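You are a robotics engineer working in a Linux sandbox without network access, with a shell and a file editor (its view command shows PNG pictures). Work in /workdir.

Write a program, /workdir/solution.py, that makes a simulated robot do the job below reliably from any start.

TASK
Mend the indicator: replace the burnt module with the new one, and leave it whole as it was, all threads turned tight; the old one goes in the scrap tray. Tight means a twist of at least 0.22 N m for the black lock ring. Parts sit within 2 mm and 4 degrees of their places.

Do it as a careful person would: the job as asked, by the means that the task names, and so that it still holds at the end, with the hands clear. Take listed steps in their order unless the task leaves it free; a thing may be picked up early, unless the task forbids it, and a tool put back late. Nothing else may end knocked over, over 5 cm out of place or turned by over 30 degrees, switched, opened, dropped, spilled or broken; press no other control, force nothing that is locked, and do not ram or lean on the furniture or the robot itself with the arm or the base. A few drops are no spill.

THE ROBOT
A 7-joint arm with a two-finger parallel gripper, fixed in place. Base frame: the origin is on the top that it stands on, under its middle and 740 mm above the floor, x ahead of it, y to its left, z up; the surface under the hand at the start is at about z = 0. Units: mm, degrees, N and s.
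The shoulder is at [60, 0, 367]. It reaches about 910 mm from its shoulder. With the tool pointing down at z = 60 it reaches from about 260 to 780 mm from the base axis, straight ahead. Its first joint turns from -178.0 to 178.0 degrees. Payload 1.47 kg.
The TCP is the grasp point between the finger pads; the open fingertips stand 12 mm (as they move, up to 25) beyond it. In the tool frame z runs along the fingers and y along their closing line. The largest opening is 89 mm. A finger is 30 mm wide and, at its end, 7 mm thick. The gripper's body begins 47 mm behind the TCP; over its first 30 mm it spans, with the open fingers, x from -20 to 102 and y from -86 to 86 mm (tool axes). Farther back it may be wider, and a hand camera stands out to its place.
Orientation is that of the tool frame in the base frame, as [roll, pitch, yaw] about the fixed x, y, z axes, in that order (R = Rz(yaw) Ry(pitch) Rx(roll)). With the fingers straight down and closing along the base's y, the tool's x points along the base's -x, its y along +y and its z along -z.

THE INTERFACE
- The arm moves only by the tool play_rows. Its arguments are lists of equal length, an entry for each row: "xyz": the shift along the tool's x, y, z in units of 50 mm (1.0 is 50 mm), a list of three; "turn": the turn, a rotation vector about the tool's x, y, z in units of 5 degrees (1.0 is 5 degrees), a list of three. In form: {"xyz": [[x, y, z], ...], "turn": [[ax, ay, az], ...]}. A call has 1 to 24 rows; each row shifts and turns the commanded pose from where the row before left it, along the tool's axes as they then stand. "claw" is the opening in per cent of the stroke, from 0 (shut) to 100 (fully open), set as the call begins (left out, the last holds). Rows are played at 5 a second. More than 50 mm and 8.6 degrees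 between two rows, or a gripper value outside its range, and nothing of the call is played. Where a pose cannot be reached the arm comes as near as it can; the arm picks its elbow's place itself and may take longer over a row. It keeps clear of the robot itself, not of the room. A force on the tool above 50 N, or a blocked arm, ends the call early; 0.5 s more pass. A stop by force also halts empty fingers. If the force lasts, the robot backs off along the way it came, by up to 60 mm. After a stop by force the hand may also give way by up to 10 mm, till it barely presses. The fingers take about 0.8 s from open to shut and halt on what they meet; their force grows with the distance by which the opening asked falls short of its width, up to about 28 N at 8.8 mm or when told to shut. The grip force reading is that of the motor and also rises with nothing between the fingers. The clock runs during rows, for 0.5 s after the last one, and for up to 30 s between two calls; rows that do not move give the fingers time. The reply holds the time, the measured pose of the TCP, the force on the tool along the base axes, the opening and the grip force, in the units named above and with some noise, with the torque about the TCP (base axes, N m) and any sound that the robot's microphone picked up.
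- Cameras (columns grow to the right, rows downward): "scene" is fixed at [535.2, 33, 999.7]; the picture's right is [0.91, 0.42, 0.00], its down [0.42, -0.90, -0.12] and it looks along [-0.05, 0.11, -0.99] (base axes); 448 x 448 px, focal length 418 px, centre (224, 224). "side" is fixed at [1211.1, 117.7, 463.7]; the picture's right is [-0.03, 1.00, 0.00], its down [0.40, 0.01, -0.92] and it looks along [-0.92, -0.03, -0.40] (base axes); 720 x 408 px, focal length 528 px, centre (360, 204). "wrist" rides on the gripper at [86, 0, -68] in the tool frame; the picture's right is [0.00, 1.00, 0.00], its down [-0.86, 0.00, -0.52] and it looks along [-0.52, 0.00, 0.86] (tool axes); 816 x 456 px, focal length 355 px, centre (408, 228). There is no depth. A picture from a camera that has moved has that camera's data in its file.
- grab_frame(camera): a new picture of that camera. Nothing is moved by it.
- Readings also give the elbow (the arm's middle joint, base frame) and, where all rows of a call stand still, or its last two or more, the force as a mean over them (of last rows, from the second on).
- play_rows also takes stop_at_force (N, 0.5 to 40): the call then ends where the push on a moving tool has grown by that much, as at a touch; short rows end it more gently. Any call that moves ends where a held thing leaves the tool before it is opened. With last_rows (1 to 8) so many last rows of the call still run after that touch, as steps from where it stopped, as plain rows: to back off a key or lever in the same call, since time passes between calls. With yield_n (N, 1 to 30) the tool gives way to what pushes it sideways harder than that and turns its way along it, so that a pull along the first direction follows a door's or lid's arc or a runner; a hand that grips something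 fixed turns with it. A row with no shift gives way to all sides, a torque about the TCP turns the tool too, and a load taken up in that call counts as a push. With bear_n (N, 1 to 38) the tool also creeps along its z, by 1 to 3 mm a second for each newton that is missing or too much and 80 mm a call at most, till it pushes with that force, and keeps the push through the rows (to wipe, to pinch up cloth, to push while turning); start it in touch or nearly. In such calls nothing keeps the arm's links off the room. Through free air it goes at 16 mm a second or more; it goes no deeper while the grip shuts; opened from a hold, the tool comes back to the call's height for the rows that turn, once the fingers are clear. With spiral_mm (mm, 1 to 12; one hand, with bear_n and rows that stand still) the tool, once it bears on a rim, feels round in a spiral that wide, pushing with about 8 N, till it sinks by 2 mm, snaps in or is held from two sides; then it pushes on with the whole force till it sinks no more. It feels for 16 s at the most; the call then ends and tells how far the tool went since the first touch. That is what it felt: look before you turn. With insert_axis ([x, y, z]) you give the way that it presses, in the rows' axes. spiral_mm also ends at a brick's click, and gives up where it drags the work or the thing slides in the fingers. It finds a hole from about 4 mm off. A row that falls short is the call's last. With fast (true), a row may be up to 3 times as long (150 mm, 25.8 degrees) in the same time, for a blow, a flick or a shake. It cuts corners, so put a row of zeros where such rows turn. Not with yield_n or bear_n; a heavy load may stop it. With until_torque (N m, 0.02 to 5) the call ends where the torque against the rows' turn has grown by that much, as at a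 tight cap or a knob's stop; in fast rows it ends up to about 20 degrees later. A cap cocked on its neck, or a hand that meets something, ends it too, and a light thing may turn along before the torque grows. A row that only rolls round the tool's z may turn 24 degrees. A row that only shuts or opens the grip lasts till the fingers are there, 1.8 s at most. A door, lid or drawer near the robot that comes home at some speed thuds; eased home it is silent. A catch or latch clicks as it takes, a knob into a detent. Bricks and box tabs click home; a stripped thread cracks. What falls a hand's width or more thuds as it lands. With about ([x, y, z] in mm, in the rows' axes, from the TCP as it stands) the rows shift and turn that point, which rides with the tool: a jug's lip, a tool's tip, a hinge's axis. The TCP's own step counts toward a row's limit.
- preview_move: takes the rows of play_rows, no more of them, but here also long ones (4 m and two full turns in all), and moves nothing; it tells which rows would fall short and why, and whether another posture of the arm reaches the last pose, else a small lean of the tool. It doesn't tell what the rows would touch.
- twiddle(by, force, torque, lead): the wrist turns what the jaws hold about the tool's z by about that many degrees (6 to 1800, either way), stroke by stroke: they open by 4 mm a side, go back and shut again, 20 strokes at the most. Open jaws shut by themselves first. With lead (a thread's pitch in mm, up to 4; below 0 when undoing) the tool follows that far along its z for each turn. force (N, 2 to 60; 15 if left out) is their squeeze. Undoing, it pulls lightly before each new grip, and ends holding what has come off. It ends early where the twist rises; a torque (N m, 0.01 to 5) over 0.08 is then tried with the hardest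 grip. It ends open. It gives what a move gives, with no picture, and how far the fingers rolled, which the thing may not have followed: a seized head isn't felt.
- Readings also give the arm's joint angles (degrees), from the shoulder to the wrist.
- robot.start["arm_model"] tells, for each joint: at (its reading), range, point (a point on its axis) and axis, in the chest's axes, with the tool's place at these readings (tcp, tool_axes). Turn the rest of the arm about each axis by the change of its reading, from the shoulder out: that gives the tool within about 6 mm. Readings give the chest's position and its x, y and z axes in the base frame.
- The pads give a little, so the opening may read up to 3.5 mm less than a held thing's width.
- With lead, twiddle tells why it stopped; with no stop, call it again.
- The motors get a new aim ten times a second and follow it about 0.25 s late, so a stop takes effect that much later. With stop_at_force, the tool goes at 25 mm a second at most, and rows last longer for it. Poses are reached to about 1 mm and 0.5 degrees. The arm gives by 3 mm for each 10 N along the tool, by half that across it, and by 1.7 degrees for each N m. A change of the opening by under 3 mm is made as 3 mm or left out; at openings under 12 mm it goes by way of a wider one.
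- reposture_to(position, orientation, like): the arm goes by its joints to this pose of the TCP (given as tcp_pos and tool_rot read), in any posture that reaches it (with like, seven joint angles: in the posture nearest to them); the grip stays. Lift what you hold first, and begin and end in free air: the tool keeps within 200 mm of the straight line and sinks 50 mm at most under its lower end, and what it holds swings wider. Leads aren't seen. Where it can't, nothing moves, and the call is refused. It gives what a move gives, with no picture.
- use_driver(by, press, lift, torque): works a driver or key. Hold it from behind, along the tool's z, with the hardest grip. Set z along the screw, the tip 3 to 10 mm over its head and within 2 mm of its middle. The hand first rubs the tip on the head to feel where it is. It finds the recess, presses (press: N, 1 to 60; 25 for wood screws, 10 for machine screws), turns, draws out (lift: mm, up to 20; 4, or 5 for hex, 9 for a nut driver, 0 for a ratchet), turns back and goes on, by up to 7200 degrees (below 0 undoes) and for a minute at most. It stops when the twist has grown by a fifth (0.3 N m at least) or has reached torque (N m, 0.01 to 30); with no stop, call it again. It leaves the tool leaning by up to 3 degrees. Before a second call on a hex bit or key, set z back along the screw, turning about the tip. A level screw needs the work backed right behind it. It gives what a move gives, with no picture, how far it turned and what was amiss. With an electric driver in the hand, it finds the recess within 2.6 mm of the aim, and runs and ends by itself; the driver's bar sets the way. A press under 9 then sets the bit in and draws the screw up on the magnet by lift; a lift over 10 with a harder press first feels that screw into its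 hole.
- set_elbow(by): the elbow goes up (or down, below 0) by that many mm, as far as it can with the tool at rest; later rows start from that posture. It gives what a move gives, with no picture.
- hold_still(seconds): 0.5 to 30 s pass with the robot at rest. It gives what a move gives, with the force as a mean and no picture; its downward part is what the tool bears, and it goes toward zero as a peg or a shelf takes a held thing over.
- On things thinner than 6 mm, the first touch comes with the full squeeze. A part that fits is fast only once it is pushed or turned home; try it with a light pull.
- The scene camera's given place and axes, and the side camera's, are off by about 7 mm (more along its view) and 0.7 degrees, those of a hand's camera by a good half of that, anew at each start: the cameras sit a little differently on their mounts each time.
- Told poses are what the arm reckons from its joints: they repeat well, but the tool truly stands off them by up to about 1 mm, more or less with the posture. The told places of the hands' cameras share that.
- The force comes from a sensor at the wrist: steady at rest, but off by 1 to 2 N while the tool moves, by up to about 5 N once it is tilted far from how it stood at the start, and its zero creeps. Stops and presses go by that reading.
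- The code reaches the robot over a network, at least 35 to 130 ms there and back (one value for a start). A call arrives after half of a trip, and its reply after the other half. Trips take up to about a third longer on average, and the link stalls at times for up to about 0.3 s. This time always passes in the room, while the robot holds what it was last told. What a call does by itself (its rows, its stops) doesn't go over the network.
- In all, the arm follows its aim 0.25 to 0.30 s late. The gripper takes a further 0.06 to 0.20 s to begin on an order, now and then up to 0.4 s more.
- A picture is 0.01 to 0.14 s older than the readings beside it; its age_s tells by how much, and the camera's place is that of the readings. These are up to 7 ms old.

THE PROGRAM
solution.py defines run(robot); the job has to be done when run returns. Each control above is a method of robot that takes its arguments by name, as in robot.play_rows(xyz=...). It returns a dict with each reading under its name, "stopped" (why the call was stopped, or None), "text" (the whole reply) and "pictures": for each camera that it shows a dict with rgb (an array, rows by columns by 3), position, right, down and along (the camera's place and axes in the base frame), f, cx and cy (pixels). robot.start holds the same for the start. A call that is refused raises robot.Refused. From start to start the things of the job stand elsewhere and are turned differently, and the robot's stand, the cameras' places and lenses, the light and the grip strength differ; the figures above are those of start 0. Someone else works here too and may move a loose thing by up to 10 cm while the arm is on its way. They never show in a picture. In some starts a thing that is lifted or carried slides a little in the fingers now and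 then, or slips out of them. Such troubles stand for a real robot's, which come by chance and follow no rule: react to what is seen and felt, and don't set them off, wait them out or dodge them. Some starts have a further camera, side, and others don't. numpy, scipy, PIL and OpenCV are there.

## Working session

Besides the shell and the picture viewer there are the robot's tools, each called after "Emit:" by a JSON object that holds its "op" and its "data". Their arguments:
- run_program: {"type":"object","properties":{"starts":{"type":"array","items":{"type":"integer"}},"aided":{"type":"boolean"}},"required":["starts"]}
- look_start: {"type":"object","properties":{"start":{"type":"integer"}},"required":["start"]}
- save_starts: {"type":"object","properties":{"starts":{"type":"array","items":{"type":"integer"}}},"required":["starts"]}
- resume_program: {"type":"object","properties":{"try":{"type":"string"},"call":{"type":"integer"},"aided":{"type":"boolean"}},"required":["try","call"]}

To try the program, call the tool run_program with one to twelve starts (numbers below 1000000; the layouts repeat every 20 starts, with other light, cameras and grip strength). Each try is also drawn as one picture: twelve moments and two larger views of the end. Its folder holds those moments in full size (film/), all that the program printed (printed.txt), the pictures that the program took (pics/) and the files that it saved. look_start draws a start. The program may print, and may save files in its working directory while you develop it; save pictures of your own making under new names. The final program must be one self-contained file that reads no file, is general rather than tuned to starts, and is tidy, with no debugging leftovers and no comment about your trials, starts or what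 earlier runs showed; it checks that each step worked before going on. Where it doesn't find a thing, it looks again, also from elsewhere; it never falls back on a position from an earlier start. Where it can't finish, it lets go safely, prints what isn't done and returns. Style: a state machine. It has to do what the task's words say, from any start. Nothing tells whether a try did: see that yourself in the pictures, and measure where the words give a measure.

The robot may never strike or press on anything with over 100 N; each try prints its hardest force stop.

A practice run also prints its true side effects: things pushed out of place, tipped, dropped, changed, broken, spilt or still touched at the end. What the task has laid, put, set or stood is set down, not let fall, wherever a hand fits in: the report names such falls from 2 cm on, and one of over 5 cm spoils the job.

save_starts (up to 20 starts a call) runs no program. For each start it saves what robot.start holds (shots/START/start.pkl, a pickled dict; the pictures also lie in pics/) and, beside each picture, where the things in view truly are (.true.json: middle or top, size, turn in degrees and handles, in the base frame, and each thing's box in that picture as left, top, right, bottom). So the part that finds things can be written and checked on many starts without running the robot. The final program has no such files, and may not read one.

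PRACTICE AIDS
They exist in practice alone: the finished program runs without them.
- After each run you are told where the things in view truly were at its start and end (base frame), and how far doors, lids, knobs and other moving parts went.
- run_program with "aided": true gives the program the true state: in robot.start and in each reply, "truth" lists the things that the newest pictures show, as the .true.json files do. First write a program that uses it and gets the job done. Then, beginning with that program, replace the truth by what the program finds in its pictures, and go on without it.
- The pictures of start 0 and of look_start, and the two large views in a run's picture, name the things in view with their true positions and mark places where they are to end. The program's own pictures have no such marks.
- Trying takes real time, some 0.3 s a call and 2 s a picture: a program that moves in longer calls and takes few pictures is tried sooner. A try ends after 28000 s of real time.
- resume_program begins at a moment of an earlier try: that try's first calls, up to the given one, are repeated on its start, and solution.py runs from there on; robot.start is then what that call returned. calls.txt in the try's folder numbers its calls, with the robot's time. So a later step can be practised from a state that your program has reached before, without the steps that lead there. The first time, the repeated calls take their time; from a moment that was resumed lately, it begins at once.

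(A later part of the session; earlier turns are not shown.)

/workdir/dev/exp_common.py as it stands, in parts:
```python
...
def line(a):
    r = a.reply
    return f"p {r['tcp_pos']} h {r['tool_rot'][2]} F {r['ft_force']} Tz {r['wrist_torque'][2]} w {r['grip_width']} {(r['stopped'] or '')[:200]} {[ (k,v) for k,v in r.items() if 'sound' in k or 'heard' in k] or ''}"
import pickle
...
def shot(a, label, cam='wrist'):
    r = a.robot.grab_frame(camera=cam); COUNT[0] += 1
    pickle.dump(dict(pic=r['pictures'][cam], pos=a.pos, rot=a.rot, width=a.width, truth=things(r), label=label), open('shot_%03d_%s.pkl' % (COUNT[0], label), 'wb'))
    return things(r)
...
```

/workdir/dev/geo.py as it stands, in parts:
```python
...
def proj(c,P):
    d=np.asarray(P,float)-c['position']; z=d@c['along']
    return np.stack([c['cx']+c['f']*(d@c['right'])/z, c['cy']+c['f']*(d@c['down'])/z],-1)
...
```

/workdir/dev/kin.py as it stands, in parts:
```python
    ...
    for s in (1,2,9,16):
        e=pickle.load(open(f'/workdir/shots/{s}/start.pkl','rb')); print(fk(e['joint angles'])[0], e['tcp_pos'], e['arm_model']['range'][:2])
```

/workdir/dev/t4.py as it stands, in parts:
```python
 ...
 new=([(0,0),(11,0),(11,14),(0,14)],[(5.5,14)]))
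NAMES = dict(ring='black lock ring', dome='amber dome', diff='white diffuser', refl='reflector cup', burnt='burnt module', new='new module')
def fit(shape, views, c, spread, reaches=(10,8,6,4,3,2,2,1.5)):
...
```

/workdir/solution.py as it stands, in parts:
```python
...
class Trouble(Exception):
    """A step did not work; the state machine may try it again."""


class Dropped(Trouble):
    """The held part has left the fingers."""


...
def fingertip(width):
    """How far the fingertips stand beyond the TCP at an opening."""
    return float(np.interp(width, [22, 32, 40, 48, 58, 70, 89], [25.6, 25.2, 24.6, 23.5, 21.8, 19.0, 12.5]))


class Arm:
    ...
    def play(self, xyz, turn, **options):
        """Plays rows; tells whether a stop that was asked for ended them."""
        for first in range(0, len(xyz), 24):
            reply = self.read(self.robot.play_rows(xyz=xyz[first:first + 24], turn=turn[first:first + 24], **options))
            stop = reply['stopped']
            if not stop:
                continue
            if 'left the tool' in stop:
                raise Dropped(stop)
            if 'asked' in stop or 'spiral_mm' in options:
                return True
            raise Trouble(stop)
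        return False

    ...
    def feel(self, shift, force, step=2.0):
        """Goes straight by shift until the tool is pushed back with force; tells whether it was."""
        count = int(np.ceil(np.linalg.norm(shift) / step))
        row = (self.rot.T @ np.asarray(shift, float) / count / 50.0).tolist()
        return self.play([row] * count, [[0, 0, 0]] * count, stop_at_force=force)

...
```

View /tmp/a.png

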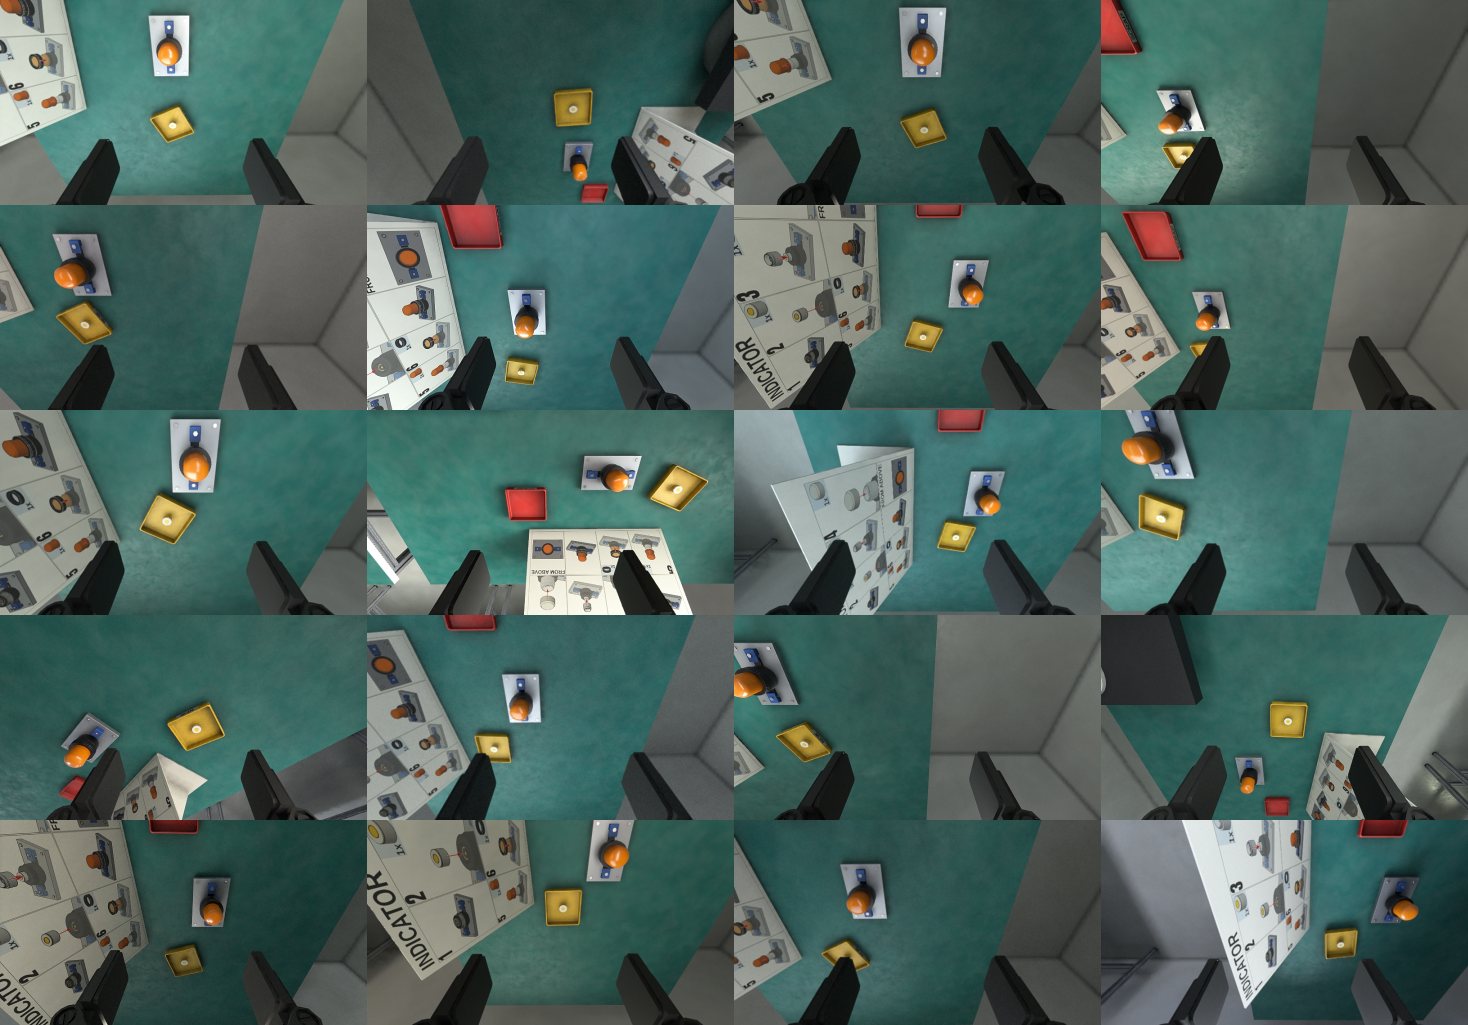

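```bash
cd /workdir && mkdir -p old && cp -r src old/src1 && cat > src/a_arm.py <<'EOF'
"""Replaces the burnt module of an indicator lamp.

The hand camera is calibrated on the indicator's plate. Every part is then found by laying its
outline on the pictures, and a state machine strips the lamp and builds it up again.
"""
from functools import cached_property
from itertools import product

import cv2
import numpy as np
from numpy.lib.stride_tricks import sliding_window_view
from scipy import ndimage
from scipy.spatial.transform import Rotation

UP = np.array([0.0, 0.0, 1.0])
SHOULDER = np.array([60.0, 0.0, 367.0])
FLANGE = 247.0
STROKE = 89.0
HIGH = 340.0


class Trouble(Exception):
    """A step did not work; the state machine may try it again."""


class Dropped(Trouble):
    """The held part has left the fingers."""


# ---------------------------------------------------------------- geometry

def wrap(angle):
    return (angle + 180.0) % 360.0 - 180.0


def at(xy, z):
    """Places at the level z."""
    xy = np.asarray(xy, float)[..., :2]
    return np.concatenate([xy, np.broadcast_to(z, xy.shape[:-1])[..., None]], axis=-1)


def apart(first, second):
    """Distance across the table."""
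    return np.linalg.norm(np.asarray(first)[..., :2] - np.asarray(second)[..., :2], axis=-1)


def direction(heading, lean=90.0):
    """The unit vector that leans from the vertical towards heading."""
    heading, lean = np.radians([heading, lean])
    return np.array([np.sin(lean) * np.cos(heading), np.sin(lean) * np.sin(heading), np.cos(lean)])


def bearing(vector):
    return float(np.degrees(np.arctan2(vector[1], vector[0])))


def tilt(axis):
    return float(np.degrees(np.arccos(np.clip(axis[2], -1.0, 1.0))))


def radial(pos):
    return bearing(pos[:2] - SHOULDER[:2])


def turned(rotvec):
    return Rotation.from_rotvec(rotvec, degrees=True).as_matrix()


def frame(axis):
    """Some axes whose z is axis."""
    side = np.cross([0.0, 1.0, 0.0] if abs(axis[1]) < 0.9 else [1.0, 0.0, 0.0], axis)
    side /= np.linalg.norm(side)
    return np.stack([side, np.cross(axis, side), axis], axis=1)


# ---------------------------------------------------------------- the arm

def attitude(heading, pitch=0.0):
    """Tool axes with a level closing line; the camera lies towards heading, and pitch raises it."""
    return Rotation.from_euler('ZYX', [heading, -pitch, 180.0], degrees=True).as_matrix()


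def fingertip(width):
    """How far the fingertips stand beyond the TCP at an opening."""
    return float(np.interp(width, [22, 32, 40, 48, 58, 70, 89], [25.6, 25.2, 24.6, 23.5, 21.8, 19.0, 12.5]))


def finger_boxes(width, tip, grow=0.0):
    """Boxes (low, high) in the tool frame that hold the fingers."""
    boxes = []
    for half, thick, near, far in ((15.0, 7.5, 0.0, 15.0), (16.0, 13.0, 15.0, 39.0), (18.0, 36.0, 39.0, 73.0)):
        for side in (-1.0, 1.0):
            inner, outer = side * width / 2, side * (width / 2 + thick + grow)
            boxes.append((np.array([-half - grow, min(inner, outer), tip - far]),
                          np.array([half + grow, max(inner, outer), tip - near + grow])))
    return boxes


def box_points(boxes, spacing):
    """Points on the lower face and the two x faces of each box."""
    points = []
    for low, high in boxes:
        x, y, z = (np.linspace(a, b, int((b - a) / spacing) + 2) for a, b in zip(low, high))
        points += product(x, y, z[-1:])
        points += product(x[[0, -1]], y, z[:-1:2])
    return np.array(points)


BODY = box_points([((-20.0, -86.0, -77.0), (102.0, 86.0, -47.0)), ((-55.0, -60.0, -260.0), (115.0, 60.0, -77.0))], 16.0)


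class Arm:
    """Moves in base coordinates, reckoned from the measured pose."""

    def __init__(self, robot):
        self.robot = robot
        self.held_width = None
        self.read(robot.start)

    def read(self, reply):
        self.pos = np.array(reply['tcp_pos'], float)
        self.rot = Rotation.from_euler('xyz', reply['tool_rot'], degrees=True).as_matrix()
        self.pitch, self.heading = -reply['tool_rot'][1], reply['tool_rot'][2]
        self.width = reply['grip_width']
        self.twist = reply['wrist_torque'][2]
        self.joints = np.array(reply['joint angles'], float)
        stop = reply.get('stopped') or ''
        if self.held_width is not None and ('left the tool' in stop or self.width < 0.3 * self.held_width):
            self.held_width = None
            raise Dropped('it slipped out of the fingers')
        return stop

    def play(self, xyz, turn, **options):
        """Plays up to 24 rows; tells whether a stop that was asked for ended them."""
        stop = self.read(self.robot.play_rows(xyz=xyz, turn=turn, **options))
        if stop and 'asked' not in stop:
            raise Trouble(stop)
        return bool(stop)

    def route(self, pos, heading, pitch, step=30.0):
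        """Poses on the straight way; the wrist never rolls through its dead zone."""
        swing = (wrap(radial(pos) - radial(self.pos)) + wrap(heading - radial(pos))
                 - wrap(self.heading - radial(self.pos)))
        count = int(np.ceil(max(1.0, np.linalg.norm(pos - self.pos) / step, np.hypot(swing, pitch - self.pitch) / 7.5)))
        return [(self.pos + s * (pos - self.pos), self.heading + s * swing, self.pitch + s * (pitch - self.pitch))
                for s in np.arange(1, count + 1) / count]

    def move(self, pos, heading, pitch=0.0, step=30.0, **options):
        poses = self.route(pos, heading, pitch, step)
        for first in range(0, len(poses), 23):
            here, rot, xyz, turn = self.pos, self.rot, [], []
            for there, *angles in poses[first:first + 23]:
                goal = attitude(*angles)
                xyz.append((rot.T @ (there - here) / 50.0).tolist())
                turn.append((Rotation.from_matrix(rot.T @ goal).as_rotvec(degrees=True) / 5.0).tolist())
                here, rot = there, goal
            if self.play(xyz + [[0, 0, 0]], turn + [[0, 0, 0]], **options):
                return True
        return False

    def settle(self, pos, heading, pitch=0.0):
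        """Corrects the pose until it reads as near to pos as the arm's steps allow."""
        for within in (0.35, 0.4, 0.45, 0.55, 0.65, 0.8, 1.0, 2.0):
            if apart(self.pos, pos) < within and abs(self.pos[2] - pos[2]) < 0.6 + within \
                    and max(abs(wrap(self.heading - heading)), abs(self.pitch - pitch)) < 0.6 + within:
                return
            self.move(pos, heading, pitch, step=15.0)
        raise Trouble('the arm does not reach its aim')

    def feel(self, shift, force, step):
        """Goes straight by shift until the tool is pushed back with force; tells whether it was."""
        count = int(np.ceil(np.linalg.norm(shift) / step))
        row = (self.rot.T @ shift / max(count, 1) / 50.0).tolist()
        chunks = [min(24, count - first) for first in range(0, count, 24)]
        return any(self.play([row] * rows, [[0, 0, 0]] * rows, stop_at_force=force) for rows in chunks)

    def screw(self, angle, lead, step, **options):
        """Rolls about the tool's z, clockwise from above, and advances by lead for each turn."""
        count = int(np.ceil(abs(angle) / step))
        part = angle / count
        return self.play([[0, 0, lead * part / 360.0 / 50.0]] * count, [[0, 0, part / 5.0]] * count, **options)

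    def open(self, width):
        self.held_width = None
        self.play([[0, 0, 0]], [[0, 0, 0]], claw=min(100.0, 100.0 * width / STROKE))

    def shut(self):
        self.play([[0, 0, 0]], [[0, 0, 0]], claw=0.0)

    def rest(self):
        self.read(self.robot.hold_still(seconds=0.5))

    def unfold(self, xy):
        """Goes high above xy, into the posture with the elbow up and the wrist in the middle of its range."""
        self.move(at(self.pos, max(HIGH, self.pos[2])), self.heading, self.pitch)
        heading = radial(xy)
        try:
            self.read(self.robot.reposture_to(position=at(xy, HIGH).tolist(), orientation=[180.0, 0.0, heading],
                                              like=[heading, 0.0, 0.0, 120.0, 0.0, 60.0, 0.0]))
        except self.robot.Refused:
            self.move(at(xy, HIGH), heading)
EOF
cat > src/b_view.py <<'EOF'


# ---------------------------------------------------------------- pictures

def crosses_box(eye, points, low, high):
    """Which lines of sight from eye to points pass through a box."""
    way = points - eye
    way = np.where(np.abs(way) < 1e-9, 1e-9, way)
    first, second = (low - eye) / way, (high - eye) / way
    enter, leave = np.minimum(first, second).max(axis=-1), np.maximum(first, second).min(axis=-1)
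    return (enter < leave) & (enter < 1.0) & (leave > 0.0)


def firmness(slope):
    """Between 0 for the picture's grain and 1 for a clear edge."""
    return np.clip((slope - 0.12) / 0.45, 0.0, 1.0)


class View:
    """One picture with its camera; hand is the pose and opening of the gripper that carries the camera."""

    def __init__(self, picture, eye=None, hand=None):
        self.rgb = np.asarray(picture['rgb'], np.float32)
        self.tone = cv2.GaussianBlur(np.sqrt(self.rgb + 12.0), (0, 0), 0.7)
        self.f, self.middle = picture['f'], np.array([picture['cx'], picture['cy']]) - 0.5
        self.told_eye = np.array(picture['position'] if eye is None else eye, float)
        self.told_axes = np.array([picture[name] for name in ('right', 'down', 'along')], float)
        self.hand = hand
        self.remount(np.zeros(6))

    def remount(self, mount):
        """Corrects the camera by a shift and a turn in its own axes."""
        self.eye = self.told_eye + mount[:3] @ self.told_axes
        self.axes = turned(mount[3:]) @ self.told_axes

    def project(self, points):
        local = (points - self.eye) @ self.axes.T
        return self.middle + self.f * local[..., :2] / np.maximum(local[..., 2:], 1e-3)

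    def cast(self, pixels, z):
        """Where the rays through pixels meet the level z."""
        rays = (pixels - self.middle) / self.f @ self.axes[:2] + self.axes[2]
        return self.eye + rays * (z - self.eye[2]) / np.minimum(rays[..., 2:], -1e-3)

    def scale(self, point):
        """Pixels for each mm at a point."""
        return self.f / max((point - self.eye) @ self.axes[2], 40.0)

    def sample(self, image, pixels):
        """The image's values at rows of pixels; zero outside it."""
        return cv2.remap(image, np.clip(pixels, -9.0, 9000.0).astype(np.float32), None, cv2.INTER_LINEAR)

    def sees(self, points):
        """Which points lie in the picture and are not behind a finger."""
        pixels = self.project(points)
        seen = np.all((pixels > 4.0) & (pixels < np.array(self.rgb.shape[1::-1]) - 5.0), axis=-1)
        if self.hand is not None:
            pos, rot, width = self.hand
            eye, local = (self.eye - pos) @ rot, (points - pos) @ rot
            for low, high in finger_boxes(width - 0.6, fingertip(width), 1.8):
                seen &= ~crosses_box(eye, local, low, high)
        return seen

    @cached_property
    def colours(self):
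        hue, vivid, bright = cv2.split(cv2.cvtColor(cv2.GaussianBlur(self.rgb, (0, 0), 0.8) / 255.0, cv2.COLOR_RGB2HSV))
        mat = (hue > 145) & (hue < 203) & (vivid > 0.2) & (bright > 0.08)
        usual = np.median(bright[mat]) if mat.any() else 0.35
        masks = {'mat': mat,
                 'amber': (hue > 16) & (hue < 37) & (vivid > 0.5) & (bright > 0.28),
                 'yellow': (hue > 38) & (hue < 58) & (vivid > 0.42) & (bright > 0.15),
                 'red': ((hue < 12) | (hue > 345)) & (vivid > 0.42) & (bright > 0.15),
                 'pale': (vivid < 0.27) & (bright > 0.85 * usual),
                 'dark': ~mat & (vivid < 0.55) & (bright < 1.15 * usual)}
        return {name: mask.astype(np.float32) for name, mask in masks.items()}

    @cached_property
    def field(self):
        """Edges as vectors at twice their normal's angle, so that clutter cancels along a line."""
        dx, dy = (cv2.Sobel(self.tone, -1, *order) / 8.0 for order in ((1, 0), (0, 1)))
        xx, yy, xy = (cv2.GaussianBlur(part.sum(axis=2), (0, 0), 0.6) for part in (dx * dx, dy * dy, dx * dy))
        return np.stack([xx - yy, 2.0 * xy], axis=2) * (firmness(np.sqrt(xx + yy)) / (xx + yy + 1e-9))[..., None]

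    def normals(self, points, tangents):
        pixels = self.project(points)
        along = self.project(points + 0.1 * tangents) - pixels
        return pixels, along[:, ::-1] * [1.0, -1.0] / (np.linalg.norm(along, axis=1, keepdims=True) + 1e-9)

    def scan(self, points, tangents, reach):
        """Slides model lines over the picture; gives the share of them on edges at best, and that shift."""
        seen = self.sees(points)
        if seen.sum() < max(10, 0.4 * len(points)):
            return 0.0, np.zeros(2)
        pixels, normals = self.normals(points[seen], tangents[seen])
        cells, reach = np.round(pixels).astype(int), int(reach)
        low, high = cells.min(axis=0), cells.max(axis=0)
        patch = cv2.warpAffine(self.field, np.float32([[1, 0, reach - low[0]], [0, 1, reach - low[1]]]),
                               tuple((high - low + 2 * reach + 1).tolist()), flags=cv2.INTER_NEAREST)
        windows = sliding_window_view(patch, (2 * reach + 1,) * 2, axis=(0, 1))[tuple((cells - low).T[::-1])]
        wanted = np.stack([normals[:, 0] ** 2 - normals[:, 1] ** 2, 2.0 * normals.prod(axis=1)], axis=1)
        scores = np.tensordot(wanted.astype(np.float32), windows, 2) / max(len(cells), 0.75 * len(points))
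        row, column = np.unravel_index(scores.argmax(), scores.shape)
        return float(scores[row, column]), np.array([column - reach, row - reach], float)

    def edges(self, points, tangents, reach):
        """For points of model lines: the nearest edge across each, its normal and its firmness."""
        pixels, normals = self.normals(points, tangents)
        steps = np.arange(-np.ceil(2 * reach) - 2, np.ceil(2 * reach) + 3) / 2.0
        line, along = pixels[:, None] + steps[:, None] * normals[:, None], normals[:, None, ::-1] * [-1.0, 1.0]
        colour = sum(self.sample(self.tone, line + s * along) for s in (-1.2, 0.0, 1.2)) / 3.0
        slope = np.linalg.norm(colour[:, 2:] - colour[:, :-2], axis=2)
        before, peak, after = slope[:, :-2], slope[:, 1:-1], slope[:, 2:]
        merit = (peak >= before) * (peak > after) * np.sqrt(np.minimum(peak, 2.5)) * np.exp(-(steps[2:-2] / reach) ** 2)
        pick = np.arange(len(points)), merit.argmax(axis=1)
        bend = np.minimum(before[pick] - 2 * peak[pick] + after[pick], -1e-6)
        offsets = steps[2:-2][pick[1]] + 0.25 * np.clip((before[pick] - after[pick]) / bend, -1, 1)
        return pixels + offsets[:, None] * normals, normals, firmness(peak[pick]) * (merit[pick] > 0)

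    def cover(self, points):
        """A mask of all that lies within the outline of points."""
        mask = np.zeros(self.rgb.shape[:2], np.uint8)
        hull = cv2.convexHull(np.round(np.clip(self.project(points), -3000, 3000)).astype(np.int32))
        return cv2.fillConvexPoly(mask, hull, 1) > 0


class Eyes:
    """Takes pictures. The hand camera's place is reckoned from the TCP and corrected by mount."""

    def __init__(self, arm):
        self.arm, self.mount = arm, np.zeros(6)
        self.lever = None

    def look(self):
        arm = self.arm
        arm.rest()
        picture = arm.robot.grab_frame(camera='wrist')['pictures']['wrist']
        axes = np.array([picture[name] for name in ('right', 'down', 'along')], float)
        if self.lever is None:
            self.lever = axes @ (picture['position'] - arm.pos)
        view = View(picture, arm.pos + self.lever @ axes, (arm.pos, arm.rot, arm.width))
        view.remount(self.mount)
        return view

    def overview(self):
        return View(self.arm.robot.grab_frame(camera='scene')['pictures']['scene'])


def align(views, lines, place, spread, reaches, start=None):
    """Fits parameters so that model lines lie on the edges of the views.

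    lines(values, view) gives points and tangents in the model's own frame, and place(values, view, points)
    puts such points into the base frame. spread tells how far each parameter may stray from start."""
    spread = np.array(spread, float)
    values = start = np.zeros(len(spread)) if start is None else start
    for reach in reaches:
        matches = []
        for view in views:
            points, tangents = lines(values, view)
            world = place(values, view, points)
            tangents, seen = place(values, view, points + tangents) - world, view.sees(world)
            if seen.sum() >= 8:
                matches.append((view, points[seen], *view.edges(world[seen], tangents[seen], reach)))
        if not matches:
            break

        def misses(trial):
            return np.concatenate([((view.project(place(trial, view, points)) - found) * normals).sum(axis=1)
                                   for view, points, found, normals, _ in matches])

        trust = np.concatenate([match[4] for match in matches])
        miss = misses(values)
        slope = np.stack([(misses(values + 0.01 * unit) - miss) / 0.01 for unit in np.eye(len(values))], axis=1)
        step = np.zeros(len(values))
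        for _ in range(4):
            weight = trust / (1.0 + ((miss + slope @ step) / (0.3 * reach)) ** 2) ** 2
            step = -np.linalg.solve(slope.T @ (weight[:, None] * slope) + np.diag(spread ** -2),
                                    slope.T @ (weight * miss) + (values - start) / spread ** 2)
        values = values + step
    return values
EOF
cat > src/c_shape.py <<'EOF'


# ---------------------------------------------------------------- the parts

class Shape:
    """A round body, given by its cross-section: (radius, height) corners, anticlockwise from its foot.

    Its own frame has the origin halfway up its axis. marks are circles drawn on its ends."""

    def __init__(self, section, marks=()):
        self.corners = np.array(section, float)
        self.radius, self.height = self.corners.max(axis=0)
        self.corners[:, 1] -= self.height / 2
        self.marks = [(r, z - self.height / 2) for r, z in marks]
        sides = np.roll(self.corners, -1, axis=0) - self.corners
        self.normals = sides[:, ::-1] * [1.0, -1.0] / np.linalg.norm(sides, axis=1, keepdims=True)
        self.solid = np.zeros((int(self.height * 8) + 17, int(self.radius * 8) + 9), np.uint8)
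        cv2.fillPoly(self.solid, [np.round((self.corners + [0, self.height / 2 + 1]) * 8).astype(np.int32)], 1)
        self.hull = np.array([r * direction(angle) + z * UP for r, z in self.corners for angle in range(0, 360, 20)])

    def depth(self, axis):
        """How far the body reaches below its middle."""
        return -float((self.hull @ frame(axis)[2]).min())

    def contains(self, points):
        column = np.minimum(np.hypot(points[..., 0], points[..., 1]) * 8 + 0.5, self.solid.shape[1] - 1)
        row = np.clip((points[..., 2] + self.height / 2 + 1) * 8 + 0.5, 0, self.solid.shape[0] - 1)
        return self.solid[row.astype(int), column.astype(int)] > 0

    def hides(self, eye, points):
        """Which points the body hides from eye."""
        way = eye - points
        way /= np.linalg.norm(way, axis=1, keepdims=True)
        size = np.hypot(self.radius, self.height / 2)
        depth = np.maximum(np.linspace(-size, size, 48) - (points * way).sum(axis=1, keepdims=True), 0.0)
        return self.contains(points[:, None] + depth[..., None] * way[:, None]).any(axis=1)

    def lines(self, eye, spacing=1.3):
        """The outline, rims and marks that show from eye, as points and tangents."""
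        away, facing = np.hypot(eye[0], eye[1]) + 1e-6, np.arctan2(eye[1], eye[0])
        found = []

        def add(r, z, angle, normal, tangent=None):
            r, z, angle = np.broadcast_arrays(r, z, angle + facing)
            out = np.stack([np.cos(angle), np.sin(angle), 0 * angle], axis=1)
            points = r[:, None] * out + z[:, None] * UP
            way = out[:, [1, 0, 2]] * [-1.0, 1.0, 0.0] if tangent is None else tangent[0] * out + tangent[1] * UP
            found.append((points, way, points + 0.35 * (normal[0] * out + normal[1] * UP)))

        def circle(r):
            return np.linspace(-np.pi, np.pi, int(2 * np.pi * r / spacing), endpoint=False)

        for k, (r, z) in enumerate(self.corners):
            before, after = self.normals[k - 1], self.normals[k]
            if r > 0 and before[0] * after[1] > before[1] * after[0]:
                angle = circle(r)
                lit = [n[0] * (away * np.cos(angle) - r) + n[1] * (eye[2] - z) > 0 for n in (before, after)]
                add(r, z, angle[lit[0] | lit[1] if before @ after < 0.82 else lit[0] ^ lit[1]], before + after)
            cosine = (r - after[1] * (eye[2] - z) / after[0]) / away if after[0] > 0.01 else 1.0
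            if abs(cosine) < 1:
                side = self.corners[(k + 1) % len(self.corners)] - (r, z)
                count = max(1, int(np.linalg.norm(side) * away / np.linalg.norm(eye) / spacing))
                s = (np.arange(count) + 0.5) / count
                for angle in (np.arccos(cosine), -np.arccos(cosine)):
                    add(r + s * side[0], z + s * side[1], angle, after, side / np.linalg.norm(side))
        for r, z in self.marks:
            if (eye[2] - z) * z > 0:
                add(r, z, circle(r), (0.0, 2.0 * np.sign(z)))
        points, tangents, lifted = (np.concatenate(column) for column in zip(*found))
        seen = ~self.hides(eye, lifted)
        return points[seen], tangents[seen]


def arc(r, z, radius, steps):
    """Corners of a rounded upper edge about (r, z)."""
    return [(r + radius * np.cos(angle), z + radius * np.sin(angle)) for angle in np.linspace(0, np.pi / 2, steps)]


class Part:
    """A part of the lamp, and where it was last known to be.

    width is what the jaws read on it, seat the height of its foot in the lamp, hold how far above its
    foot the fingertips take it, and colour a mask with the least share of the part that it covers."""

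    def __init__(self, name, shape, width, seat, hold, colour):
        self.name, self.shape, self.width, self.seat, self.hold, self.colour = name, shape, width, seat, hold, colour
        self.centre, self.axis = None, UP

    def stand(self, xy, foot):
        self.centre, self.axis = at(xy, foot + self.shape.height / 2), UP

    def hull(self, centre, axis):
        return centre + self.shape.hull @ frame(axis).T

    def lines(self, view, centre, axis, spacing=1.3):
        rot = frame(axis)
        points, tangents = self.shape.lines((view.eye - centre) @ rot, spacing)
        return centre + points @ rot.T, tangents @ rot.T

    def scan(self, view, centre, axis, reach):
        """The best match within reach of centre, at the same height: its score and its place."""
        scale = view.scale(centre)
        score, shift = view.scan(*self.lines(view, centre, axis, max(1.3, 3.0 / scale)), reach * scale)
        return score, view.cast(view.project(centre) + shift, centre[2])

    def fit(self, views, centre, axis, spread, reaches=(6, 4, 3, 2.5, 2, 1.5, 1.5), axes=np.eye(3)):
        """Refines a pose; spread limits its shift along and its turn about each of axes."""
        rest = frame(axis)

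        def pose(values):
            return centre + axes @ values[:3], turned(axes @ values[3:]) @ rest

        def lines(values, view):
            middle, rot = pose(values)
            return self.shape.lines((view.eye - middle) @ rot)

        def place(values, view, points):
            middle, rot = pose(values)
            return middle + points @ rot.T

        middle, rot = pose(align(views, lines, place, spread, reaches))
        return middle, rot[:, 2]

    def likeness(self, view, centre, axis):
        """How well the picture shows the part in this pose, from 0 to 1."""
        score = view.scan(*self.lines(view, centre, axis), 0)[0]
        if score <= 0.0:
            return 0.0
        name, least = self.colour
        return score * min(1.0, view.colours[name][view.cover(self.hull(centre, axis))].mean() / least)


def lamp_parts():
    module = Shape([(0, 0), (11, 0), (11, 13.4), (0, 13.4)], [(5.3, 13.4)])
    reflector = Shape([(14.3, 0), (17.7, 0), (17.7, 18), (15.1, 18), (15.1, 24), (14, 24), (7.2, 15.4), (14.3, 15)])
    diffuser = Shape([(15.6, 0), (17.8, 0), (17.8, 12.5), (15.1, 15.7), (0, 15.7), (0, 7), (15.6, 7)])
    dome = Shape([(19, 0), (24.5, 0), *arc(23.5, 2.3, 1.0, 4), (21.1, 3.3), *arc(11.1, 33, 10.0, 8),
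                  (0, 43), (0, 41), (12, 41), (19, 33)])
    ring = Shape([(25.1, 0), (28.7, 0), (28.7, 16), (21.7, 16), (21.7, 12), (25.1, 12)])
    return (Part('new module', module, 22.0, 44.0, 6.0, ('pale', 0.15)),
            Part('burnt module', module, 22.0, 44.0, 6.0, ('dark', 0.5)),
            Part('reflector', reflector, 35.3, 44.0, 6.0, ('pale', 0.1)),
            Part('diffuser', diffuser, 35.7, 62.0, 3.0, ('pale', 0.5)),
            Part('dome', dome, 42.0, 44.0, 14.0, ('amber', 0.4)),
            Part('lock ring', ring, 57.6, 35.0, 2.0, ('dark', 0.25)))
EOF
cat > dev/lib.py <<'EOF'
import glob, json, sys, os, pickle, time
for f in sorted(glob.glob('/workdir/src/*.py')): exec(compile(open(f).read(), f, 'exec'))
np.set_printoptions(precision=2,suppress=True,linewidth=180)
def pic(path):
    c=json.load(open(path.replace('.png','.json')))
    c={k:(np.array(v) if isinstance(v,list) else v) for k,v in c.items()}
    c['rgb']=cv2.cvtColor(cv2.imread(path),cv2.COLOR_BGR2RGB); return c
def wview(path, width=88.8, mount=None):
    p=pic(path); right,down,along=p['right'],p['down'],p['along']
    rot=np.stack([-0.519*along-0.855*down,right,0.855*along-0.519*down],1)
    v=View(p,None,(p['position']-rot@np.array([86.4,0,-67.7]),rot,width)); v.label=os.path.basename(path)
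    if mount is not None: v.remount(mount)
    return v
def load(pat, mount=None):
    out=[]
    for f in sorted(glob.glob(pat)):
        d=pickle.load(open(f,'rb'))
        if 'png' in d: d['pic']['rgb']=cv2.imdecode(d['png'],1)
        v=View(d['pic'],d.get('eye'),(d['pos'],d['rot'],d['width']) if d['pic']['rgb'].shape[1]==816 else None)
        m=d.get('mount') if mount is None else mount
        if m is not None and v.hand is not None: v.remount(m)
        v.truth=d['truth']; v.label=os.path.basename(f)[5:-4]; v.d=d; out.append(v)
    return out
def overlay(v, P, box=None, k=3, col=(255,0,255), im=None, pad=25, gamma=.8):
    uv=v.project(P)
    if box is None: box=(int(max(0,uv[:,0].min()-pad)),int(max(0,uv[:,1].min()-pad)),int(uv[:,0].max()+pad),int(uv[:,1].max()+pad))
    if im is None: im=crop(v,box,k,gamma)
    for u in ((uv-box[:2]+.5)*k-.5): cv2.circle(im,(int(round(u[0])),int(round(u[1]))),0 if k<3 else 1,col,-1)
    return im
def crop(v,box,k=2,gamma=.8):
    im=cv2.resize((255*(v.rgb[box[1]:box[3],box[0]:box[2]]/255)**gamma).astype(np.uint8),None,fx=k,fy=k,interpolation=cv2.INTER_CUBIC if k>=1 else cv2.INTER_AREA)
    cv2.putText(im,getattr(v,'label',''),(3,12),0,.4,(255,255,0),1); return im
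def sheet(ims, cols, path='/tmp/a.png'):
    w=max(i.shape[1] for i in ims); h=max(i.shape[0] for i in ims); M=np.zeros((h*((len(ims)+cols-1)//cols),w*min(cols,len(ims)),3),np.uint8)
    for k,i in enumerate(ims): M[k//cols*h:k//cols*h+i.shape[0],k%cols*w:k%cols*w+i.shape[1]]=i
    cv2.imwrite(path,M[...,::-1])
TRUE={'new module':'new module','burnt module':'burnt module','reflector':'reflector cup','diffuser':'white diffuser','dome':'amber dome','lock ring':'black lock ring'}
PART=dict(zip(('new','burnt','refl','diff','dome','ring'),lamp_parts()))
EOF
cat > /tmp/t.py <<'EOF'
exec(open('/workdir/dev/lib.py').read())
M=np.array([-1.04,3.54,1.08,0.12,0.23,-0.04])
for v in load('/workdir/runs/015_start30/shot_*.pkl',M):
    key=v.label.split('_')[-1]
    if 'after' in v.label: key=dict(ring='dome',dome='diff',diff='refl',refl='burnt')[key]
    if key not in PART: continue
    p=PART[key]; c=np.array(v.truth[TRUE[p.name]]['centre']); t=time.time()
    s,c1=p.scan(v,c+[9,-7,0],UP,25); t1=time.time()
    c2,a2=p.fit([v],c1,UP,[3,3,1e-3,1e-3,1e-3,1e-3]); t2=time.time()
    c3,a3=p.fit([v],c2,UP,[3,3,3,5,5,5])
    others=[round(q.likeness(v,q.scan(v,at(c,c[2]-p.shape.height/2+q.shape.height/2),UP,20)[1],UP),2) for q in PART.values()]
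    print('%-24s scan %.2f'%(v.label,s),c1-c,'fit',c2-c,'like %.2f'%p.likeness(v,c2,a2),'col %.2f'%v.colours[p.colour[0]][v.cover(p.hull(c2,a2))].mean(),'free',c3-c,'%.1f'%tilt(a3),others,'%.3f %.3f'%(t1-t,t2-t1))
EOF
python3 /tmp/t.py
```

```text
009_hand_ring            scan 0.47 [1.1  0.11 0.  ] fit [-0.97  0.27 -0.  ] like 0.73 col 0.64 free [-0.88  0.32  0.1 ] 0.3 [np.float32(0.03), np.float32(0.09), np.float32(0.06), np.float32(0.01), np.float32(0.09), 0.72] 0.159 0.019
010_park_ring            scan 0.73 [-0.11  0.3   0.  ] fit [ 0.09 -0.13 -0.  ] like 0.83 col 0.46 free [-0.28 -0.08 -0.84] 0.1 [np.float32(0.0), np.float32(0.02), np.float32(0.0), np.float32(0.0), np.float32(0.0), 0.83] 0.030 0.019
011_park_ring            scan 0.58 [-1.41  0.45  0.  ] fit [-0.17  0.16 -0.  ] like 0.79 col 0.49 free [-0.47  0.18 -0.56] 0.1 [np.float32(0.0), np.float32(0.01), np.float32(0.0), np.float32(0.0), np.float32(0.0), 0.79] 0.030 0.020
012_stack_after_ring     scan 0.77 [-0.64 -0.48  0.  ] fit [-0.64 -0.04  0.  ] like 0.95 col 0.94 free [-0.46 -0.02  0.36] 0.1 [np.float32(0.04), np.float32(0.0), np.float32(0.03), np.float32(0.03), 0.95, np.float32(0.01)] 0.025 0.016
013_grip_dome            scan 0.72 [ 0.07 -0.17  0.  ] fit [-0.38  0.    0.  ] like 0.93 col 0.95 free [-0.53 -0.04 -0.01] 0.9 [np.float32(0.02), np.float32(0.08), np.float32(0.09), np.float32(0.01), 0.94, np.float32(0.23)] 0.026 0.016
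014_hand_dome            scan 0.66 [-1.68 -0.59  0.  ] fit [-1.02  0.01 -0.  ] like 0.91 col 0.95 free [-1.14  0.   -0.05] 0.4 [0.13, np.float32(0.01), np.float32(0.01), np.float32(0.06), 0.92, np.float32(0.0)] 0.028 0.018
015_park_dome            scan 0.94 [-0.56  1.01  0.  ] fit [-0.48  0.73  0.  ] like 0.95 col 0.92 free [0.24 0.78 1.27] 1.7 [np.float32(0.0), np.float32(0.0), np.float32(0.04), np.float32(0.01), 0.95, np.float32(0.06)] 0.024 0.018
016_park_dome            scan 0.89 [-0.53  0.97  0.  ] fit [-0.46  0.81 -0.  ] like 0.96 col 0.93 free [0.15 0.89 0.69] 1.8 [np.float32(0.01), np.float32(0.0), np.float32(0.01), np.float32(0.0), 0.96, np.float32(0.02)] 0.026 0.019
017_stack_after_dome     scan 0.56 [-0.35  0.05  0.  ] fit [-0.3   0.03 -0.  ] like 0.87 col 1.00 free [-0.56  0.02 -0.43] 0.1 [0.13, 0.13, 0.39, 0.85, np.float32(0.0), 0.23] 0.026 0.011
018_grip_diff            scan 0.49 [-2.28  0.9   0.  ] fit [-0.5   0.61 -0.  ] like 0.85 col 0.97 free [-1.11  0.62 -0.74] 0.2 [0.21, np.float32(0.13), 0.23, 0.85, 0.0, 0.16] 0.030 0.014
019_hand_diff            scan 0.45 [-1.91  0.93  0.  ] fit [ 0.03  0.65 -0.  ] like 0.81 col 0.97 free [-0.89  0.49 -0.85] 0.8 [0.2, np.float32(0.0), 0.18, 0.81, 0.0, 0.05] 0.027 0.013
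020_park_diff            scan 0.86 [-0.25 -0.27  0.  ] fit [ 0.2   0.07 -0.  ] like 0.87 col 1.00 free [-0.1   0.04 -0.74] 0.5 [0.31, np.float32(0.01), 0.61, 0.87, np.float32(0.0), np.float32(0.02)] 0.021 0.011
021_park_diff            scan 0.80 [-0.37  0.01  0.  ] fit [ 0.04  0.2  -0.  ] like 0.86 col 0.99 free [-0.34  0.18 -0.77] 0.5 [0.3, np.float32(0.0), 0.48, 0.86, np.float32(0.0), np.float32(0.01)] 0.022 0.014
022_stack_after_diff     scan 0.65 [-1.43  0.63  0.  ] fit [-0.51  0.44 -0.  ] like 0.75 col 0.55 free [-0.84  0.31 -0.73] 1.4 [0.53, 0.53, 0.75, 0.64, np.float32(0.0), 0.3] 0.059 0.017
023_grip_refl            scan 0.55 [-1.26 -0.16  0.  ] fit [-0.88 -0.23 -0.  ] like 0.69 col 0.45 free [-0.61  0.17 -0.06] 1.8 [0.32, 0.32, 0.74, np.float32(0.57), np.float32(0.0), 0.16] 0.037 0.018
024_hand_refl            scan 0.57 [-1.3  -0.17  0.  ] fit [-0.86  0.01 -0.  ] like 0.75 col 0.46 free [-0.93 -0.07 -0.  ] 1.5 [0.31, np.float32(0.24), 0.76, np.float32(0.51), 0.0, 0.05] 0.043 0.017
025_park_refl            scan 0.84 [-0.15  0.2   0.  ] fit [0.45 0.49 0.  ] like 0.85 col 0.56 free [1.35 0.37 2.38] 1.9 [0.56, np.float32(0.49), 0.84, 0.93, np.float32(0.0), np.float32(0.11)] 0.023 0.016
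026_park_refl            scan 0.84 [-0.18 -0.08  0.  ] fit [0.39 0.25 0.  ] like 0.84 col 0.55 free [0.66 0.28 0.59] 1.8 [0.51, np.float32(0.42), 0.85, 0.85, np.float32(0.0), np.float32(0.09)] 0.029 0.019
027_stack_after_refl     scan 0.57 [-0.58  0.4   0.  ] fit [-0.07 -0.16 -0.  ] like 0.64 col 1.00 free [-0.99 -0.14 -1.22] 1.4 [np.float32(0.04), 0.65, np.float32(0.18), np.float32(0.03), np.float32(0.0), 0.31] 0.026 0.010
028_grip_burnt           scan 0.56 [-1.03  0.21  0.  ] fit [-0.36  0.52  0.  ] like 0.70 col 0.98 free [-0.98  0.47 -0.52] 1.2 [np.float32(0.04), 0.68, np.float32(0.06), 0.0, np.float32(0.0), 0.2] 0.022 0.009
029_hand_burnt           scan 0.60 [-0.62 -0.46  0.  ] fit [-0.42  0.14  0.  ] like 0.69 col 0.95 free [-1.5  -0.05 -1.65] 1.5 [np.float32(0.11), 0.7, 0.09, 0.0, 0.0, 0.01] 0.022 0.010
030_park_burnt           scan 0.78 [-0.8   0.22  0.  ] fit [-0.37  0.09 -0.  ] like 0.81 col 0.90 free [-0.31  0.1   0.21] 2.1 [np.float32(0.01), 0.82, np.float32(0.0), np.float32(0.0), np.float32(0.0), np.float32(0.06)] 0.026 0.010
031_park_burnt           scan 0.74 [-0.7   0.23  0.  ] fit [-0.46  0.1  -0.  ] like 0.82 col 0.92 free [-1.19 -0.02 -0.96] 1.9 [np.float32(0.0), 0.82, np.float32(0.0), np.float32(0.0), np.float32(0.0), np.float32(0.05)] 0.025 0.009
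035_new                  scan 0.85 [-0.46  0.73  0.  ] fit [-0.17  0.35 -0.  ] like 0.84 col 0.55 free [-0.52  0.47 -0.59] 1.5 [0.85, np.float32(0.0), 0.22, np.float32(0.1), np.float32(0.0), np.float32(0.0)] 0.020 0.008
036_new                  scan 0.83 [-0.35  0.23  0.  ] fit [ 0.14  0.22 -0.  ] like 0.83 col 0.50 free [-0.18  0.21 -0.41] 1.6 [0.82, np.float32(0.0), 0.13, np.float32(0.01), np.float32(0.0), np.float32(0.0)] 0.024 0.010
037_grip_new             scan 0.76 [-1.06  0.05  0.  ] fit [-0.72  0.23 -0.  ] like 0.81 col 0.45 free [-1.62  0.28 -0.98] 1.2 [0.8, np.float32(0.17), 0.12, 0.0, 0.0, 0.0] 0.025 0.010
038_hand_new             scan 0.68 [-1.09  0.71 -0.  ] fit [-1.23  0.76 -0.  ] like 0.79 col 0.75 free [-1.58  0.84 -0.56] 0.9 [0.77, np.float32(0.25), 0.08, 0.0, 0.0, 0.0] 0.025 0.009
039_seated_held_new      scan 0.65 [-1.58 -0.16  0.  ] fit [-2.21  0.42 -0.  ] like 0.70 col 0.51 free [-2.9   0.32 -1.26] 1.2 [0.74, np.float32(0.68), 0.17, 0.0, 0.0, 0.19] 0.025 0.010
040_seated_new           scan 0.94 [-1.18  0.88  0.  ] fit [-0.62  0.39  0.  ] like 0.93 col 0.58 free [0.42 0.51 1.42] 2.4 [0.93, np.float32(0.45), 0.38, np.float32(0.28), np.float32(0.0), 0.26] 0.024 0.009
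041_grip_refl            scan 0.58 [ 0.37 -0.05  0.  ] fit [ 0.21 -0.02  0.  ] like 0.74 col 0.36 free [-0.6  -0.08 -0.64] 1.7 [0.25, np.float32(0.2), 0.78, np.float32(0.48), 0.0, 0.08] 0.062 0.018
042_hand_refl            scan 0.56 [-0.47 -0.4   0.  ] fit [-0.3  -0.02 -0.  ] like 0.76 col 0.43 free [-0.38  0.01 -0.08] 0.7 [0.29, np.float32(0.25), 0.79, np.float32(0.49), 0.0, 0.06] 0.051 0.017
043_seated_held_refl     scan 0.50 [-0.49  0.26  0.  ] fit [-0.15  0.63  0.  ] like 0.73 col 0.52 free [-0.08  0.7   0.08] 1.0 [0.26, np.float32(0.22), 0.75, 0.42, 0.0, 0.05] 0.036 0.015
044_seated_refl          scan 0.65 [-0.98  0.65  0.  ] fit [-0.48  0.84  0.  ] like 0.77 col 0.63 free [-0.17  0.71  0.57] 1.3 [0.49, np.float32(0.08), 0.77, 0.64, np.float32(0.0), 0.3] 0.031 0.017
045_grip_diff            scan 0.53 [-1.47  0.5   0.  ] fit [ 0.31  0.45 -0.  ] like 0.86 col 0.91 free [-0.43  0.39 -0.87] 0.3 [0.24, np.float32(0.01), 0.17, 0.85, 0.0, 0.13] 0.029 0.013
046_hand_diff            scan 0.46 [-1.34 -0.07  0.  ] fit [ 0.13  0.01 -0.  ] like 0.80 col 0.97 free [-0.34  0.01 -0.7 ] 0.2 [0.22, np.float32(0.0), 0.13, 0.81, 0.0, np.float32(0.0)] 0.030 0.013
047_seated_held_diff     scan 0.49 [-2.11  0.37  0.  ] fit [-0.11 -0.04 -0.  ] like 0.83 col 0.96 free [-0.72 -0.08 -0.82] 0.1 [0.22, np.float32(0.14), 0.19, 0.82, 0.0, 0.14] 0.032 0.013
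048_seated_diff          scan 0.58 [-0.12 -0.65 -0.  ] fit [-0.03 -0.14 -0.  ] like 0.84 col 1.00 free [-0.25 -0.17 -0.38] 0.2 [0.18, np.float32(0.11), 0.36, 0.83, np.float32(0.0), 0.23] 0.032 0.014
049_grip_dome            scan 0.68 [-1.21 -0.52  0.  ] fit [-0.92  0.09  0.  ] like 0.92 col 0.93 free [-0.64  0.21  0.32] 0.3 [np.float32(0.0), np.float32(0.0), np.float32(0.0), np.float32(0.0), 0.93, np.float32(0.01)] 0.029 0.018
050_hand_dome            scan 0.65 [-1.23  0.05  0.  ] fit [-0.77  0.82 -0.  ] like 0.94 col 0.95 free [-0.66  0.81 -0.2 ] 1.4 [0.13, np.float32(0.0), np.float32(0.01), np.float32(0.0), 0.94, np.float32(0.02)] 0.028 0.018
051_seated_held_dome     scan 0.70 [1.07 0.64 0.  ] fit [-0.94  0.51  0.  ] like 0.86 col 0.94 free [-0.86  0.56  0.32] 1.1 [np.float32(0.02), np.float32(0.08), np.float32(0.04), np.float32(0.01), 0.87, np.float32(0.15)] 0.028 0.019
052_seated_dome          scan 0.79 [ 0.49 -0.07  0.  ] fit [-0.34  0.36  0.  ] like 0.95 col 0.94 free [-0.35  0.37  0.02] 0.1 [np.float32(0.07), np.float32(0.0), np.float32(0.11), np.float32(0.02), 0.95, np.float32(0.0)] 0.024 0.015
053_grip_ring            scan 0.40 [ 1.08 -0.51  0.  ] fit [-0.57 -0.25  0.  ] like 0.68 col 0.65 free [-0.24 -0.19  0.31] 0.0 [np.float32(0.02), np.float32(0.09), np.float32(0.02), np.float32(0.0), np.float32(0.0), 0.68] 0.127 0.020
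054_hand_ring            scan 0.44 [1.07 0.12 0.  ] fit [-0.67  0.33  0.  ] like 0.73 col 0.63 free [-0.51  0.33  0.18] 0.2 [np.float32(0.01), np.float32(0.06), np.float32(0.06), np.float32(0.02), np.float32(0.03), 0.73] 0.047 0.020
055_seated_held_ring     scan 0.30 [-9.24 -0.46  0.  ] fit [-9.59 -0.36 -0.  ] like 0.19 col 0.41 free [-8.56 -0.63  0.96] 1.2 [np.float32(0.01), 0.21, np.float32(0.0), np.float32(0.02), np.float32(0.16), 0.28] 0.045 0.017
056_seated_ring          scan 0.41 [-1.11  0.8   0.  ] fit [-0.54  0.35 -0.  ] like 0.43 col 0.32 free [-0.19  0.44  0.26] 1.0 [np.float32(0.04), np.float32(0.0), np.float32(0.03), np.float32(0.01), 0.66, 0.43] 0.032 0.020
```

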